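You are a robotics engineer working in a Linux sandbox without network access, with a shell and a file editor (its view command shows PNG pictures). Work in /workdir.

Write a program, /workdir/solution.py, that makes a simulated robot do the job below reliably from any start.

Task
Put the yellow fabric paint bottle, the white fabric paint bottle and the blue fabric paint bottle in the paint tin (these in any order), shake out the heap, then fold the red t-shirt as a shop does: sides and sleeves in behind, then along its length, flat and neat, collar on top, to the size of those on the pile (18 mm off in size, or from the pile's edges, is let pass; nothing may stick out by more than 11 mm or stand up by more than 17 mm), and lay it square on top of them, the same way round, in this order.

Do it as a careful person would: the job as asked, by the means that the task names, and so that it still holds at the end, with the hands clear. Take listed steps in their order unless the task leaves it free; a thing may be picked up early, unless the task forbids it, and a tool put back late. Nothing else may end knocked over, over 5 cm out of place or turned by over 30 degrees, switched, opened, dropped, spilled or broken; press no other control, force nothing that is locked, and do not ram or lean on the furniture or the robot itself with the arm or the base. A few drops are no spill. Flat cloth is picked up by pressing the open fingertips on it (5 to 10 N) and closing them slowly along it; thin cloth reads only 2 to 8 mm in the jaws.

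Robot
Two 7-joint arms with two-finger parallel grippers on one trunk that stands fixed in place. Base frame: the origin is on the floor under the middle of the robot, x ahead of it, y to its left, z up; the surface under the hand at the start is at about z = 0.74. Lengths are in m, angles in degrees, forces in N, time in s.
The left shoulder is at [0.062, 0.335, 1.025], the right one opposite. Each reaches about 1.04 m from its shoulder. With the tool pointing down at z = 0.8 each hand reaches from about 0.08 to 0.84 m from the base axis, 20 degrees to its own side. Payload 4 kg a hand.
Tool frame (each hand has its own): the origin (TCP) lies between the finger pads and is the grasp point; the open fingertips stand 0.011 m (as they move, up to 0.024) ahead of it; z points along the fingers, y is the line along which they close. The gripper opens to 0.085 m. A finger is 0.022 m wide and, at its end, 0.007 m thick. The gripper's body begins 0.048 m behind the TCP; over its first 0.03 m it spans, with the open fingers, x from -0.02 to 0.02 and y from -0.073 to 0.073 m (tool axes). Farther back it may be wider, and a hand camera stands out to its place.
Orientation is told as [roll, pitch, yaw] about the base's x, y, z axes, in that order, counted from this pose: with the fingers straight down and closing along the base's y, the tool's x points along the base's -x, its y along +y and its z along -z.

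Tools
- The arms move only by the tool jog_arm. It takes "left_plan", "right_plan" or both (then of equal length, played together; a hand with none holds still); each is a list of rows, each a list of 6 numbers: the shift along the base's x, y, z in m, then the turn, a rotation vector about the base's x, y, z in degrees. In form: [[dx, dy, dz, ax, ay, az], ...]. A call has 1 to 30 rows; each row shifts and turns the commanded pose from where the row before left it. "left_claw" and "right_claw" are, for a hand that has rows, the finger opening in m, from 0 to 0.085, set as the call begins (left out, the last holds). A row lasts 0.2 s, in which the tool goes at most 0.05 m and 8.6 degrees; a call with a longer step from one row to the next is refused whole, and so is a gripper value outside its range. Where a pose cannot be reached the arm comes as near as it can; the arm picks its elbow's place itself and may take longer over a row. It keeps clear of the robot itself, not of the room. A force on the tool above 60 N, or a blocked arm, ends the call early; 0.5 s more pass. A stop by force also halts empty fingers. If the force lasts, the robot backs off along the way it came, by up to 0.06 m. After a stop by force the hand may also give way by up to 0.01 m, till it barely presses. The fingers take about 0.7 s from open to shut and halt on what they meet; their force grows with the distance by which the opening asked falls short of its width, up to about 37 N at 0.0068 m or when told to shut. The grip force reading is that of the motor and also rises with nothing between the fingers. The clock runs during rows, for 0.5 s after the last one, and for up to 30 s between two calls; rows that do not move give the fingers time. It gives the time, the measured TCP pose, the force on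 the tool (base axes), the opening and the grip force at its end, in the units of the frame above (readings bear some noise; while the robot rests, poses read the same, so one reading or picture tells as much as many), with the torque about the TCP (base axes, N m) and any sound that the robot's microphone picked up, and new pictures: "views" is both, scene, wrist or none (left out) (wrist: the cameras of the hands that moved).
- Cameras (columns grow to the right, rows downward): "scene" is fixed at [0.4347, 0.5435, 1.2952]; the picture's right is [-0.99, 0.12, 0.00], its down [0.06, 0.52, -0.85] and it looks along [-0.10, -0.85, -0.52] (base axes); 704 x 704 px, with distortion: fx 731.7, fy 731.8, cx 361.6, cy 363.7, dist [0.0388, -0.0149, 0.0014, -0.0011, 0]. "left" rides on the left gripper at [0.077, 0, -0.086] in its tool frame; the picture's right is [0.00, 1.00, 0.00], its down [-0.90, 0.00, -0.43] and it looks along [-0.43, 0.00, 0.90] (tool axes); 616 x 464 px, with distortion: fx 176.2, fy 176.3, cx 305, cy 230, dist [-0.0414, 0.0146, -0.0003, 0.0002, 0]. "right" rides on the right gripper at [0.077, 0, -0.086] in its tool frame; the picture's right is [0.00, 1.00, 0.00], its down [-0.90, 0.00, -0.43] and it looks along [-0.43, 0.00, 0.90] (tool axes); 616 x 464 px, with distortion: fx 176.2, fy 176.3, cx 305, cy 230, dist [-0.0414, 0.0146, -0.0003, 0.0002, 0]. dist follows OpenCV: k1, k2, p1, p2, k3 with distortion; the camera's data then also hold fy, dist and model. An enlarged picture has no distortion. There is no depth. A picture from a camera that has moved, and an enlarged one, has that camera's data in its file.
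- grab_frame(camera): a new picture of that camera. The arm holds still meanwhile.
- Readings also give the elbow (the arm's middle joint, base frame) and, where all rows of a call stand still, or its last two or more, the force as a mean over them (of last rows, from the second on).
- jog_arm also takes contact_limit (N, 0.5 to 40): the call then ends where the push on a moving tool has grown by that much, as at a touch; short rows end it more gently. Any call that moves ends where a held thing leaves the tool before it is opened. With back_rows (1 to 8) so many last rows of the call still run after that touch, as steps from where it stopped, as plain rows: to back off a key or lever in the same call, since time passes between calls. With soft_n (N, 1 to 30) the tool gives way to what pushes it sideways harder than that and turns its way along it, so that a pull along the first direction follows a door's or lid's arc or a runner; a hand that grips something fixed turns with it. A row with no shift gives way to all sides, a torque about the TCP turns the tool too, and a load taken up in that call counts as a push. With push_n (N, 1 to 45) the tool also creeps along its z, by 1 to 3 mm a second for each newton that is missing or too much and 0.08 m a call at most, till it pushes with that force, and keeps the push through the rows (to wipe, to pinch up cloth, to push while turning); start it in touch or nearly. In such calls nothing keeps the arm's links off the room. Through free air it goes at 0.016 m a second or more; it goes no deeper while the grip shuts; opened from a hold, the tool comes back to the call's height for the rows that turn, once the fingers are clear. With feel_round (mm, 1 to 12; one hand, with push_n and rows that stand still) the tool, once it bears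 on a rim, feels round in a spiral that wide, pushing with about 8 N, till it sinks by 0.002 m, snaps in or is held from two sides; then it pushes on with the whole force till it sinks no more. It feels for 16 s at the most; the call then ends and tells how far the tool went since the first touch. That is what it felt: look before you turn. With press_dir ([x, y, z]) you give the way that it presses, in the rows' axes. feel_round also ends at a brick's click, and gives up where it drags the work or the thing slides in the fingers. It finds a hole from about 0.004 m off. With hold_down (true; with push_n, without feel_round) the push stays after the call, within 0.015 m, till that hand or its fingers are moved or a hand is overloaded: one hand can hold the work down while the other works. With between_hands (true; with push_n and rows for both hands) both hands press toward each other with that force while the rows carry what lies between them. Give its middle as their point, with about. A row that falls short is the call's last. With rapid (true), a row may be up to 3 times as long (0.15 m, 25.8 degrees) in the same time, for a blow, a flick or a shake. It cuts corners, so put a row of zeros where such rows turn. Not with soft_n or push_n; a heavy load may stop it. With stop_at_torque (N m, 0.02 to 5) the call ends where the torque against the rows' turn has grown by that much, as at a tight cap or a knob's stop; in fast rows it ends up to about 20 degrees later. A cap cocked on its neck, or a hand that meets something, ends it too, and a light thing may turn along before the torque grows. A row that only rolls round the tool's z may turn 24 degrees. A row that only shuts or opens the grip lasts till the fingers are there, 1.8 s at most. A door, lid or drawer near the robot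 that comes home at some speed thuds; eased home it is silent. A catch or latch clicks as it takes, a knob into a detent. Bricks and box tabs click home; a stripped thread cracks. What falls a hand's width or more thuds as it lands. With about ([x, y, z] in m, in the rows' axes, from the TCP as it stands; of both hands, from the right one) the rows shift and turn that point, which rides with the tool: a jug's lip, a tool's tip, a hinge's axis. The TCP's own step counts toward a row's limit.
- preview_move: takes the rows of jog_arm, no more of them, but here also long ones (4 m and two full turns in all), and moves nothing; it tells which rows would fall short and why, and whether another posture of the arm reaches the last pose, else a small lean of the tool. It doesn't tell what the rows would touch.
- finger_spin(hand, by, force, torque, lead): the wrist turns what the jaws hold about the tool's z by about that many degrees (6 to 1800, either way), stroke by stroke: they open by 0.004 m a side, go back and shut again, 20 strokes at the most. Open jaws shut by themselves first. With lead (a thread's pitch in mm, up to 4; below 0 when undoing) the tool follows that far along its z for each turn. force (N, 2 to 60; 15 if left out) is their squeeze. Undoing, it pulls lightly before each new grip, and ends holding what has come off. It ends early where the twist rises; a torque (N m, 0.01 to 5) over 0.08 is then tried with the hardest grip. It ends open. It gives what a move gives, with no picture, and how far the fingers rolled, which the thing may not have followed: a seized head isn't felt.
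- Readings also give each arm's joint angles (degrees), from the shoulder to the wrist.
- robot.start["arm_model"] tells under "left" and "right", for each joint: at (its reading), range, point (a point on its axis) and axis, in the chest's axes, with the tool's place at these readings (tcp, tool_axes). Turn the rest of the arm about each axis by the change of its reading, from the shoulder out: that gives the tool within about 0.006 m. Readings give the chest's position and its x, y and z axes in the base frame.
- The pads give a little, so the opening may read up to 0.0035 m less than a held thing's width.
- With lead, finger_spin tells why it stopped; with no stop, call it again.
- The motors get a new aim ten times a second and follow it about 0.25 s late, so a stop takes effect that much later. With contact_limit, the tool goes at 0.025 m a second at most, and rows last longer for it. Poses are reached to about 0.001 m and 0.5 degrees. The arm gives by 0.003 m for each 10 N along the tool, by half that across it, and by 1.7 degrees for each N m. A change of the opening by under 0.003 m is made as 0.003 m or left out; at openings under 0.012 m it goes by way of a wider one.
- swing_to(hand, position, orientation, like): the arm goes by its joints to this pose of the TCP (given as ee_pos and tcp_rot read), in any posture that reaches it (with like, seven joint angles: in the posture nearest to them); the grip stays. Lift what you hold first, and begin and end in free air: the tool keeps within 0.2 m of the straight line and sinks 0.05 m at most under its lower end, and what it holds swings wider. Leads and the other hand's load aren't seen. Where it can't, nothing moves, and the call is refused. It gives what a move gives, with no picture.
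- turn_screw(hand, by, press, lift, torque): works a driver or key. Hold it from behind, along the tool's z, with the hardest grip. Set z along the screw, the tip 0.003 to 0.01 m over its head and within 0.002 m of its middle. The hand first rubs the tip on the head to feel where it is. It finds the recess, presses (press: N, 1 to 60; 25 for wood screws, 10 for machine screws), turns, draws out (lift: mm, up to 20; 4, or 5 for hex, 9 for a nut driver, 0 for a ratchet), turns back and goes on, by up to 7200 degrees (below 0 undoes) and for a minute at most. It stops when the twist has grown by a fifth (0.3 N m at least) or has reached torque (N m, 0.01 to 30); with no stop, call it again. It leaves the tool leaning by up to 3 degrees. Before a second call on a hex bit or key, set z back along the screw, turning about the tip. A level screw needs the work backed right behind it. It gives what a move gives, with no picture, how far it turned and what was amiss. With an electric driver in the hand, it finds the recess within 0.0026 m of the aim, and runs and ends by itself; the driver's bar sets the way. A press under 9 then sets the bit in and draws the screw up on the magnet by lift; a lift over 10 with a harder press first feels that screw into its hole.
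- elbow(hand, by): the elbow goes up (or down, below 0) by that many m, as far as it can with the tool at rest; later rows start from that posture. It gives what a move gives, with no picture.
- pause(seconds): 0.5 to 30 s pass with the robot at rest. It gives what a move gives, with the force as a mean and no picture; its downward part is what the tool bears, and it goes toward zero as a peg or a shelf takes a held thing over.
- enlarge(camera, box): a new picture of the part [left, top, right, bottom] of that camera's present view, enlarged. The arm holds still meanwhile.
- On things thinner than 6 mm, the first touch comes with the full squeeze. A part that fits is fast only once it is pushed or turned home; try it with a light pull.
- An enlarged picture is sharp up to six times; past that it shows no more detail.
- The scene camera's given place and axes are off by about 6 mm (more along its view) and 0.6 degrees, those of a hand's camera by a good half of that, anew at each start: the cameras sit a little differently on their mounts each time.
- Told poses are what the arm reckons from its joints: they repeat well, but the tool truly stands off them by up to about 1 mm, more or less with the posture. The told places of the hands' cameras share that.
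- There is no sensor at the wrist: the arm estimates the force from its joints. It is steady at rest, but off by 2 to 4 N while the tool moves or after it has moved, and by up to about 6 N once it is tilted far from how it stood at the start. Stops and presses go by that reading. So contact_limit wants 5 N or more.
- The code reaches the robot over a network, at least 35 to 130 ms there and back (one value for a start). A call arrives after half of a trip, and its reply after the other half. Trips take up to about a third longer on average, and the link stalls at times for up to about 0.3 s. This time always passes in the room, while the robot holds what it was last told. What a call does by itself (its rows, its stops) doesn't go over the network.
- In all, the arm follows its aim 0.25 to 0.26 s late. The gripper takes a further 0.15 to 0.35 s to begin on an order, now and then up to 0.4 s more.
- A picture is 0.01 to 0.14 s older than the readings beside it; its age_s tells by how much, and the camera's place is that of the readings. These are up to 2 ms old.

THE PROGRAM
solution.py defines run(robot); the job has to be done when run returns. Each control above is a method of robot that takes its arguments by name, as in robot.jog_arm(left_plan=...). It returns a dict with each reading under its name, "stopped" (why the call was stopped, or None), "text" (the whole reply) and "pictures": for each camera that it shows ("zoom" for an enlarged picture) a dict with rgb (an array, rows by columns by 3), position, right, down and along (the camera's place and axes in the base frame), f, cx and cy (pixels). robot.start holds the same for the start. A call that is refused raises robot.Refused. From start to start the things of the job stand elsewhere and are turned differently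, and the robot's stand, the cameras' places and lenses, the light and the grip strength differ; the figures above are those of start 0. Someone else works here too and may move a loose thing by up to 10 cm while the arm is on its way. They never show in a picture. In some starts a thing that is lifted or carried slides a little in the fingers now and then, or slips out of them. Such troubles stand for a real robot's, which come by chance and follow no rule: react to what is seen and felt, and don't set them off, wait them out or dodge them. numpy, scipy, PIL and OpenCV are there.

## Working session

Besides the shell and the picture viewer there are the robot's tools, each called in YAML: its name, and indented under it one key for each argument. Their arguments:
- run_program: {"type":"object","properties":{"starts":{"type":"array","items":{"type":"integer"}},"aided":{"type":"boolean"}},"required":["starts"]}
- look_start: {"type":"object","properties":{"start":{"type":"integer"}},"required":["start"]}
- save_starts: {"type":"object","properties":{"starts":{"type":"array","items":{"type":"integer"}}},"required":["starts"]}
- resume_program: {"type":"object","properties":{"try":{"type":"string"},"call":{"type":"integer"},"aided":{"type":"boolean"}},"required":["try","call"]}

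Start 0 reads:
clock: 0.0
left_ee_pos: [0.5383, 0.0718, 1.0756]
left_tcp_rot: [0.0, 0.1, -0.1]
left_force: [0.0, 0.0, 0.0]
left_torque: [0.0, 0.0, 0.0]
left_width: 0.0853
left_grip_force: 0.1
left_joint angles: [19.2, 34.5, -19.4, 54.9, 10.8, 92.2, 145.1]
left_elbow: [0.285, 0.2579, 1.3731]
right_ee_pos: [0.466, -0.2794, 1.0196]
right_tcp_rot: [0.0, 0.0, 0.1]
right_force: [0.0, 0.0, 0.0]
right_torque: [0.0, 0.0, 0.0]
right_width: 0.0853
right_grip_force: 0.1
right_joint angles: [-39.2, 33.7, -75.4, 92.0, 33.0, 80.3, 140.4]
right_elbow: [0.2299, -0.4822, 1.3781]
chest position: [0.0001, -0.0, 1.0247]
chest axes: [[1.0, 0.0004, 0.0], [-0.0004, 1.0, 0.0], [0.0, 0.0, 1.0]]
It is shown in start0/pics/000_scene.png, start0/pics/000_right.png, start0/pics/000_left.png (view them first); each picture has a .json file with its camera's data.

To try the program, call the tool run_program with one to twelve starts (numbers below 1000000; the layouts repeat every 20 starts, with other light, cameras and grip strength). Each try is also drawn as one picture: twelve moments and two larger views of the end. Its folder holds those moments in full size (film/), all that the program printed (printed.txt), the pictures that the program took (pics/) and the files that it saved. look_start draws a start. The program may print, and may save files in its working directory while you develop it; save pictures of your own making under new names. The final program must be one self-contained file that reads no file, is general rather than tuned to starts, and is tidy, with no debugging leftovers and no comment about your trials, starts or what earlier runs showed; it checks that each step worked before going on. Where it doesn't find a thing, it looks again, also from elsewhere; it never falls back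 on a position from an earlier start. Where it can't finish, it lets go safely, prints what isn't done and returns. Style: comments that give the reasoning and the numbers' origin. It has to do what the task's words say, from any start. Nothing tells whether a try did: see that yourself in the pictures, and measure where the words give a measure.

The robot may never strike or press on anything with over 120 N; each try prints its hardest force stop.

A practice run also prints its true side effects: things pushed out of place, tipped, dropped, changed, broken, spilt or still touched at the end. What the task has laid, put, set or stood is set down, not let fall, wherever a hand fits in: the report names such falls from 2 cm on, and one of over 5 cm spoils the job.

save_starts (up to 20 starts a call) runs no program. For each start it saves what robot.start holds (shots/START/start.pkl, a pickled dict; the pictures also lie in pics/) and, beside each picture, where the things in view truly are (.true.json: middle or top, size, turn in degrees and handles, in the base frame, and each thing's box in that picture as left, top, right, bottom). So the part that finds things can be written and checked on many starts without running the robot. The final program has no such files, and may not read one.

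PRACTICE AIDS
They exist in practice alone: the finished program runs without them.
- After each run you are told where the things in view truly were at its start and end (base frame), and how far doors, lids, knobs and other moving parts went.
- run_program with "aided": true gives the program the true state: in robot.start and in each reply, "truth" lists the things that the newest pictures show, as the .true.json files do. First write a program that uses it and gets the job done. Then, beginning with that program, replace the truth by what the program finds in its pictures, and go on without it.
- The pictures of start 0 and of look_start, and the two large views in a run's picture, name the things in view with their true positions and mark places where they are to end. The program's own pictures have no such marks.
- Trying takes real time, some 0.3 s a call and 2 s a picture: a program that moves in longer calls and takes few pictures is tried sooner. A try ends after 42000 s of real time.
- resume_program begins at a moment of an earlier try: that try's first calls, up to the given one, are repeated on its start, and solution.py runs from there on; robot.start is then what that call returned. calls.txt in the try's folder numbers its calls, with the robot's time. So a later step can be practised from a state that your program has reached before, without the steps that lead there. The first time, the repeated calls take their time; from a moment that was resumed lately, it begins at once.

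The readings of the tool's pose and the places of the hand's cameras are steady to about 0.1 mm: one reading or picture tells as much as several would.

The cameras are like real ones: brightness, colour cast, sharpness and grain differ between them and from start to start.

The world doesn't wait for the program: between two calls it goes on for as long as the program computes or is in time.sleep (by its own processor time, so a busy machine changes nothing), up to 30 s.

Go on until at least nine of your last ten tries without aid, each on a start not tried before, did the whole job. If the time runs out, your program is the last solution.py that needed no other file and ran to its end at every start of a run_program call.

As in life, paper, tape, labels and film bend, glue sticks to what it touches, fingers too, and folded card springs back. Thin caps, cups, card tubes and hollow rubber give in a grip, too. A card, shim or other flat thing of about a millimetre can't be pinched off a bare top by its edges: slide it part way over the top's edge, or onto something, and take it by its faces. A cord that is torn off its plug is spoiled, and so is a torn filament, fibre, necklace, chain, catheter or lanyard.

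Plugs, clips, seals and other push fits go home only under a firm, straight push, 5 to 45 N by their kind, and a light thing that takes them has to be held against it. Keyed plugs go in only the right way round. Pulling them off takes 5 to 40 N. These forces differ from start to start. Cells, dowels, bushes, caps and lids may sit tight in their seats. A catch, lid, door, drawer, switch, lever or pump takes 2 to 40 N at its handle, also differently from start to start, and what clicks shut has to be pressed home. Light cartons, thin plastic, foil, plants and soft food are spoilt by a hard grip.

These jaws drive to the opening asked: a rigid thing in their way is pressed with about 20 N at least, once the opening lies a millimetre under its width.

```bash
cd /workdir; ls -laR . | head -50; cat start0/pics/*.json; nproc; free -g; python3 -V
```

```text
.:
total 16
drwxr-xr-x  4 agent agent 4096 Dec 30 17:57 .
drwxr-xr-x 22 root  root  4096 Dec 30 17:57 ..
drwxr-xr-x  2 agent agent 4096 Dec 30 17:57 pics
drwxr-xr-x  3 agent agent 4096 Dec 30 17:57 start0

./pics:
total 8
drwxr-xr-x 2 agent agent 4096 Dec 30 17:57 .
drwxr-xr-x 4 agent agent 4096 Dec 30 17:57 ..

./start0:
total 12
drwxr-xr-x 3 agent agent 4096 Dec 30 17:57 .
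drwxr-xr-x 4 agent agent 4096 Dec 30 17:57 ..
drwxr-xr-x 2 agent agent 4096 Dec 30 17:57 pics

./start0/pics:
total 1232
drwxr-xr-x 2 agent agent   4096 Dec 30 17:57 .
drwxr-xr-x 3 agent agent   4096 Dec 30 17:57 ..
-rw-r--r-- 1 agent agent    272 Jan  1  1970 000_left.json
-rw-r--r-- 1 agent agent 330522 Jan  1  1970 000_left.png
-rw-r--r-- 1 agent agent    274 Jan  1  1970 000_right.json
-rw-r--r-- 1 agent agent 396737 Jan  1  1970 000_right.png
-rw-r--r-- 1 agent agent    276 Jan  1  1970 000_scene.json
-rw-r--r-- 1 agent agent 511958 Jan  1  1970 000_scene.png
{"position": [0.4619, 0.0723, 1.1616], "right": [0.0019, 1.0, 0.0004], "down": [0.904, -0.002, 0.4276], "along": [0.4276, -0.0004, -0.904], "f": 176.2, "cx": 305.0, "cy": 230.0, "fy": 176.3, "dist": [-0.0414, 0.0146, -0.0003, 0.0002, 0], "model": "radial", "age_s": 0.028}{"position": [0.3898, -0.2791, 1.1063], "right": [-0.001, 1.0, 0.0016], "down": [0.9028, 0.0002, 0.4301], "along": [0.4301, 0.0019, -0.9028], "f": 176.2, "cx": 305.0, "cy": 230.0, "fy": 176.3, "dist": [-0.0414, 0.0146, -0.0003, 0.0002, 0], "model": "radial", "age_s": 0.046}{"position": [0.4347, 0.5435, 1.2952], "right": [-0.9927, 0.1208, 0.0], "down": [0.0632, 0.5195, -0.8521], "along": [-0.103, -0.8459, -0.5234], "f": 731.7, "cx": 361.6, "cy": 363.7, "fy": 731.8, "dist": [0.0388, -0.0149, 0.0014, -0.0011, 0], "model": "radial", "age_s": 0.019}2
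               total        used        free      shared  buff/cache   available
Mem:               3           0           3           0           0           3
Swap:              0           0           0
Python 3.13.15
```

View /workdir/start0/pics/000_scene.png

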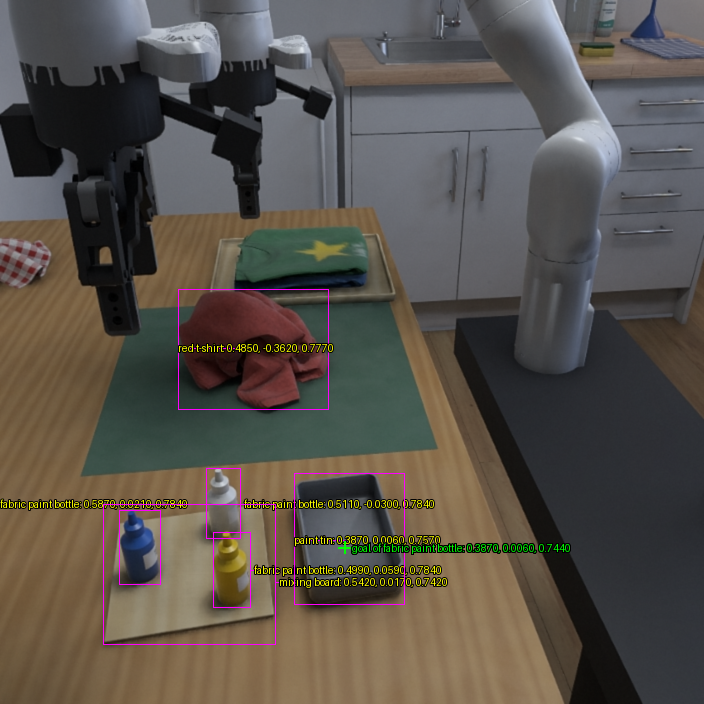

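View /workdir/start0/pics/000_right.png

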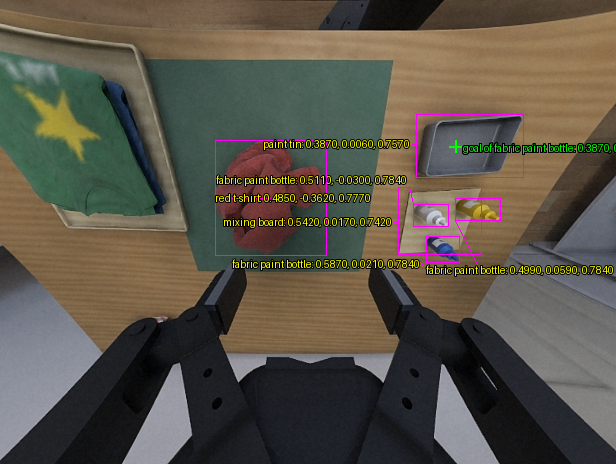

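View /workdir/start0/pics/000_left.png

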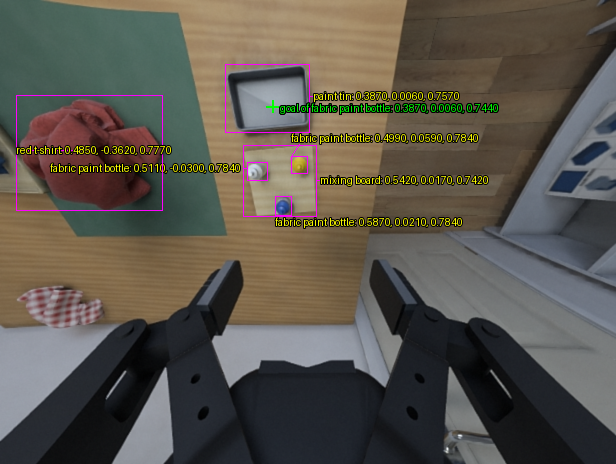

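save_starts:
  starts: [0,1,2,3,4,5,6,7,8,9,10,11,12,13,14,15,16,17,18,19]

```text
shots/0: start.pkl, pics/000_scene.true.json, pics/000_right.true.json, pics/000_left.true.json
shots/1: start.pkl, pics/000_scene.true.json, pics/000_right.true.json, pics/000_left.true.json
shots/2: start.pkl, pics/000_scene.true.json, pics/000_right.true.json, pics/000_left.true.json
shots/3: start.pkl, pics/000_scene.true.json, pics/000_right.true.json, pics/000_left.true.json
shots/4: start.pkl, pics/000_scene.true.json, pics/000_right.true.json, pics/000_left.true.json
shots/5: start.pkl, pics/000_scene.true.json, pics/000_right.true.json, pics/000_left.true.json
shots/6: start.pkl, pics/000_scene.true.json, pics/000_right.true.json, pics/000_left.true.json
shots/7: start.pkl, pics/000_scene.true.json, pics/000_right.true.json, pics/000_left.true.json
shots/8: start.pkl, pics/000_scene.true.json, pics/000_right.true.json, pics/000_left.true.json
shots/9: start.pkl, pics/000_scene.true.json, pics/000_right.true.json, pics/000_left.true.json
shots/10: start.pkl, pics/000_scene.true.json, pics/000_right.true.json, pics/000_left.true.json
shots/11: start.pkl, pics/000_scene.true.json, pics/000_right.true.json, pics/000_left.true.json
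shots/12: start.pkl, pics/000_scene.true.json, pics/000_right.true.json, pics/000_left.true.json
shots/13: start.pkl, pics/000_scene.true.json, pics/000_right.true.json, pics/000_left.true.json
shots/14: start.pkl, pics/000_scene.true.json, pics/000_right.true.json, pics/000_left.true.json
shots/15: start.pkl, pics/000_scene.true.json, pics/000_right.true.json, pics/000_left.true.json
shots/16: start.pkl, pics/000_scene.true.json, pics/000_right.true.json, pics/000_left.true.json
shots/17: start.pkl, pics/000_scene.true.json, pics/000_right.true.json, pics/000_left.true.json
shots/18: start.pkl, pics/000_scene.true.json, pics/000_right.true.json, pics/000_left.true.json
shots/19: start.pkl, pics/000_scene.true.json, pics/000_right.true.json, pics/000_left.true.json
```

```bash
cd /workdir; ls shots/0 shots/0/pics; cat shots/0/pics/*.true.json; python3 -c "
import pickle
d=pickle.load(open('shots/0/start.pkl','rb'))
for k,v in d.items():
    if k!='pictures': print(k,':',v)
    else:
        for c,p in v.items(): print(c,{a:(b if a!='rgb' else b.shape) for a,b in p.items()})
"; pip list 2>/dev/null; which gcc g++ cc clang; df -h /workdir /tmp
```

```text
shots/0:
pics
start.pkl

shots/0/pics:
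000_left.json
000_left.png
000_left.true.json
000_right.json
000_right.png
000_right.true.json
000_scene.json
000_scene.png
000_scene.true.json
{"time_s": 0.0, "things": [{"name": "fabric paint bottle", "centre": [0.499, 0.059, 0.784], "size": [0.03, 0.03, 0.078], "yaw": -86.0, "tilt": 0, "foot_top_z": [0.745, 0.823], "box": [291, 156, 307, 173]}, {"name": "paint tin", "top": [0.387, 0.006, 0.744], "size": [0.134, 0.084], "yaw": -86.0}, {"name": "fabric paint bottle", "centre": [0.511, -0.03, 0.784], "size": [0.03, 0.03, 0.078], "yaw": -86.0, "tilt": 0, "foot_top_z": [0.745, 0.823], "box": [247, 162, 267, 180]}, {"name": "fabric paint bottle", "centre": [0.587, 0.021, 0.784], "size": [0.03, 0.03, 0.078], "yaw": -86.0, "tilt": 0, "foot_top_z": [0.745, 0.823], "box": [275, 196, 291, 215]}, {"name": "red t-shirt", "centre": [0.485, -0.362, 0.777], "corners": [[0.378, -0.364, 0.743], [0.505, -0.461, 0.754], [0.582, -0.36, 0.806], [0.464, -0.238, 0.75]], "top_z": 0.859, "own_corners": [[0.497, -0.43, 0.742], [0.468, -0.385, 0.742], [0.475, -0.252, 0.741], [0.548, -0.376, 0.745]], "lies_open": 0.16, "neck": [0.492, -0.328, 0.798], "box": [16, 95, 162, 210]}, {"name": "mixing board", "centre": [0.542, 0.017, 0.742], "size": [0.15, 0.15, 0.005], "yaw": -86.0, "tilt": 0, "foot_top_z": [0.74, 0.745], "box": [243, 145, 316, 216]}, {"name": "paint tin", "centre": [0.387, 0.006, 0.757], "size": [0.14, 0.09, 0.035], "yaw": -86.0, "tilt": 0, "foot_top_z": [0.74, 0.775], "box": [225, 64, 309, 132]}]}{"time_s": 0.0, "things": [{"name": "fabric paint bottle", "centre": [0.499, 0.059, 0.784], "size": [0.03, 0.03, 0.078], "yaw": -86.0, "tilt": 0, "foot_top_z": [0.745, 0.823], "box": [455, 198, 500, 220]}, {"name": "paint tin", "top": [0.387, 0.006, 0.744], "size": [0.134, 0.084], "yaw": -86.0},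 {"name": "fabric paint bottle", "centre": [0.511, -0.03, 0.784], "size": [0.03, 0.03, 0.078], "yaw": -86.0, "tilt": 0, "foot_top_z": [0.745, 0.823], "box": [413, 204, 448, 226]}, {"name": "fabric paint bottle", "centre": [0.587, 0.021, 0.784], "size": [0.03, 0.03, 0.078], "yaw": -86.0, "tilt": 0, "foot_top_z": [0.745, 0.823], "box": [426, 236, 459, 262]}, {"name": "red t-shirt", "centre": [0.485, -0.362, 0.777], "corners": [[0.378, -0.364, 0.743], [0.505, -0.461, 0.754], [0.582, -0.36, 0.806], [0.464, -0.238, 0.75]], "top_z": 0.859, "own_corners": [[0.497, -0.43, 0.742], [0.468, -0.385, 0.742], [0.475, -0.252, 0.741], [0.548, -0.376, 0.745]], "lies_open": 0.16, "neck": [0.492, -0.328, 0.798], "box": [215, 140, 326, 255]}, {"name": "mixing board", "centre": [0.542, 0.017, 0.742], "size": [0.15, 0.15, 0.005], "yaw": -86.0, "tilt": 0, "foot_top_z": [0.74, 0.745], "box": [398, 187, 481, 254]}, {"name": "paint tin", "centre": [0.387, 0.006, 0.757], "size": [0.14, 0.09, 0.035], "yaw": -86.0, "tilt": 0, "foot_top_z": [0.74, 0.775], "box": [416, 114, 523, 177]}]}{"time_s": 0.0, "things": [{"name": "fabric paint bottle", "centre": [0.499, 0.059, 0.784], "size": [0.03, 0.03, 0.078], "yaw": -86.0, "tilt": 0, "foot_top_z": [0.745, 0.823], "box": [213, 532, 250, 607]}, {"name": "paint tin", "top": [0.387, 0.006, 0.744], "size": [0.134, 0.084], "yaw": -86.0}, {"name": "fabric paint bottle", "centre": [0.511, -0.03, 0.784], "size": [0.03, 0.03, 0.078], "yaw": -86.0, "tilt": 0, "foot_top_z": [0.745, 0.823], "box": [206, 468, 240, 538]}, {"name": "fabric paint bottle", "centre": [0.587, 0.021, 0.784], "size": [0.03, 0.03, 0.078], "yaw": -86.0, "tilt": 0, "foot_top_z": [0.745, 0.823], "box": [119, 510, 160, 584]}, {"name": "red t-shirt", "centre": [0.485, -0.362, 0.777], "corners": [[0.378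, -0.364, 0.743], [0.505, -0.461, 0.754], [0.582, -0.36, 0.806], [0.464, -0.238, 0.75]], "top_z": 0.859, "own_corners": [[0.497, -0.43, 0.742], [0.468, -0.385, 0.742], [0.475, -0.252, 0.741], [0.548, -0.376, 0.745]], "lies_open": 0.16, "neck": [0.492, -0.328, 0.798], "box": [178, 289, 328, 409]}, {"name": "mixing board", "centre": [0.542, 0.017, 0.742], "size": [0.15, 0.15, 0.005], "yaw": -86.0, "tilt": 0, "foot_top_z": [0.74, 0.745], "box": [103, 504, 275, 644]}, {"name": "paint tin", "centre": [0.387, 0.006, 0.757], "size": [0.14, 0.09, 0.035], "yaw": -86.0, "tilt": 0, "foot_top_z": [0.74, 0.775], "box": [294, 473, 404, 604]}]}stopped : None
text : clock: 0.0
left_ee_pos: [0.5383, 0.0718, 1.0756]
left_tcp_rot: [0.0, 0.1, -0.1]
left_force: [0.0, 0.0, 0.0]
left_torque: [0.0, 0.0, 0.0]
left_width: 0.0853
left_grip_force: 0.1
left_joint angles: [19.2, 34.5, -19.4, 54.9, 10.8, 92.2, 145.1]
left_elbow: [0.285, 0.2579, 1.3731]
right_ee_pos: [0.466, -0.2794, 1.0196]
right_tcp_rot: [0.0, 0.0, 0.1]
right_force: [0.0, 0.0, 0.0]
right_torque: [0.0, 0.0, 0.0]
right_width: 0.0853
right_grip_force: 0.1
right_joint angles: [-39.2, 33.7, -75.4, 92.0, 33.0, 80.3, 140.4]
right_elbow: [0.2299, -0.4822, 1.3781]
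chest position: [0.0001, -0.0, 1.0247]
chest axes: [[1.0, 0.0004, 0.0], [-0.0004, 1.0, 0.0], [0.0, 0.0, 1.0]]
clock : 0.0
left_ee_pos : [0.5383, 0.0718, 1.0756]
left_tcp_rot : [0.0, 0.1, -0.1]
left_force : [0.0, 0.0, 0.0]
left_torque : [0.0, 0.0, 0.0]
left_width : 0.0853
left_grip_force : 0.1
left_joint angles : [19.2, 34.5, -19.4, 54.9, 10.8, 92.2, 145.1]
left_elbow : [0.285, 0.2579, 1.3731]
right_ee_pos : [0.466, -0.2794, 1.0196]
right_tcp_rot : [0.0, 0.0, 0.1]
right_force : [0.0, 0.0, 0.0]
right_torque : [0.0, 0.0, 0.0]
right_width : 0.0853
right_grip_force : 0.1
right_joint angles : [-39.2, 33.7, -75.4, 92.0, 33.0, 80.3, 140.4]
right_elbow : [0.2299, -0.4822, 1.3781]
chest position : [0.0001, -0.0, 1.0247]
chest axes : [[1.0, 0.0004, 0.0], [-0.0004, 1.0, 0.0], [0.0, 0.0, 1.0]]
scene {'position': array([0.4347, 0.5435, 1.2952]), 'right': array([-0.9927,  0.1208,  0.    ]), 'down': array([ 0.0632,  0.5195, -0.8521]), 'along': array([-0.103 , -0.8459, -0.5234]), 'f': 731.7, 'cx': 361.6, 'cy': 363.7, 'fy': 731.8, 'dist': array([ 0.0388, -0.0149,  0.0014, -0.0011,  0.    ]), 'model': 'radial', 'age_s': 0.019, 'rgb': (704, 704, 3)}
right {'position': array([ 0.3898, -0.2791,  1.1063]), 'right': array([-0.001 ,  1.    ,  0.0016]), 'down': array([9.028e-01, 2.000e-04, 4.301e-01]), 'along': array([ 0.4301,  0.0019, -0.9028]), 'f': 176.2, 'cx': 305.0, 'cy': 230.0, 'fy': 176.3, 'dist': array([-0.0414,  0.0146, -0.0003,  0.0002,  0.    ]), 'model': 'radial', 'age_s': 0.046, 'rgb': (464, 616, 3)}
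left {'position': array([0.4619, 0.0723, 1.1616]), 'right': array([1.9e-03, 1.0e+00, 4.0e-04]), 'down': array([ 0.904 , -0.002 ,  0.4276]), 'along': array([ 4.276e-01, -4.000e-04, -9.040e-01]), 'f': 176.2, 'cx': 305.0, 'cy': 230.0, 'fy': 176.3, 'dist': array([-0.0414,  0.0146, -0.0003,  0.0002,  0.    ]), 'model': 'radial', 'age_s': 0.028, 'rgb': (464, 616, 3)}
arm_model : {'left': {'at': [19.23, 34.54, -19.44, 54.89, 10.78, 92.17, 145.07], 'range': [[-175.0, 175.0], [-126.0, 126.0], [-175.0, 175.0], [2.0, 145.0], [-175.0, 175.0], [-117.0, 117.0], [-175.0, 175.0]], 'point': [[0.06, 0.33, -0.1284], [0.0618, 0.3351, 0.0], [0.1765, 0.3018, 0.1733], [0.2855, 0.2574, 0.3478], [0.4524, 0.1327, 0.3566], [0.539, 0.0718, 0.3604], [0.5385, 0.0716, 0.1929]], 'axis': [[0.0, 0.0, -1.0], [0.3294, 0.9442, 0.0], [0.5354, -0.1868, 0.8237], [0.5694, 0.8001, -0.1887], [0.8182, -0.5738, 0.0363], [0.5742, 0.8187, -0.0018], [-0.0023, -0.0006, -1.0]], 'slides': [False, False, False, False, False, False, False], 'tcp': [0.5382, 0.0715, 0.0509], 'tool_axes': [[-1.0, 0.0021, 0.0023], [0.0021, 1.0, -0.0006], [-0.0023, -0.0006, -1.0]]}, 'right': {'at': [-39.24, 33.67, -75.4, 91.95, 32.95, 80.28, 140.43], 'range': [[-175.0, 175.0], [-126.0, 126.0], [-175.0, 175.0], [2.0, 145.0], [-175.0, 175.0], [-117.0, 117.0], [-175.0, 175.0]], 'point': [[0.06, -0.33, -0.1284], [0.0566, -0.3342, 0.0], [0.1429, -0.4129, 0.1751], [0.2303, -0.4822, 0.3536], [0.3856, -0.3467, 0.322], [0.466, -0.28, 0.3042], [0.4659, -0.2797, 0.1368]], 'axis': [[0.0, 0.0, 1.0], [0.6326, 0.7745, 0.0], [-0.4293, 0.3507, -0.8323], [-0.4643, 0.7047, 0.5365], [-0.7596, -0.6284, 0.1679], [-0.6374, 0.7706, 0.0003], [-0.0004, -0.0008, 1.0]], 'slides': [False, False, False, False, False, False, False], 'tcp': [0.466, -0.2796, -0.0053], 'tool_axes':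 [[-1.0, -0.0005, -0.0004], [-0.0005, 1.0, 0.0008], [0.0004, 0.0008, -1.0]]}}
Filesystem      Size  Used Avail Use% Mounted on
/dev/vda        252G  1.4G   80G   2% /
/dev/vda        252G  1.4G   80G   2% /which: no gcc in (/usr/local/sbin:/usr/local/bin:/usr/sbin:/usr/bin:/sbin:/bin)
which: no g++ in (/usr/local/sbin:/usr/local/bin:/usr/sbin:/usr/bin:/sbin:/bin)
which: no cc in (/usr/local/sbin:/usr/local/bin:/usr/sbin:/usr/bin:/sbin:/bin)
which: no clang in (/usr/local/sbin:/usr/local/bin:/usr/sbin:/usr/bin:/sbin:/bin)
```

```bash
cd /workdir; mkdir -p dev v; cat > dev/mont.py <<'E'
import pickle,numpy as np,cv2,sys
def mont(ims,cols,w):
    out=[]
    for im in ims:
        h=int(im.shape[0]*w/im.shape[1]); out.append(cv2.resize(im,(w,h),interpolation=cv2.INTER_AREA))
    H=max(o.shape[0] for o in out)
    out=[np.pad(o,((0,H-o.shape[0]),(0,0),(0,0))) for o in out]
    while len(out)%cols: out.append(np.zeros_like(out[0]))
    return np.vstack([np.hstack(out[i:i+cols]) for i in range(0,len(out),cols)])
if __name__=='__main__':
  for cam in ['scene','right','left']:
    ims=[]
    for s in range(20):
        d=pickle.load(open(f'shots/{s}/start.pkl','rb'))
        im=d['pictures'][cam]['rgb'][:,:,::-1].copy()
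        cv2.putText(im,str(s),(10,40),0,1.3,(0,255,255),3)
        ims.append(im)
    cv2.imwrite(f'v/all_{cam}.jpg',mont(ims,5,400))
E
python3 dev/mont.py
```

```text
(no output)
```

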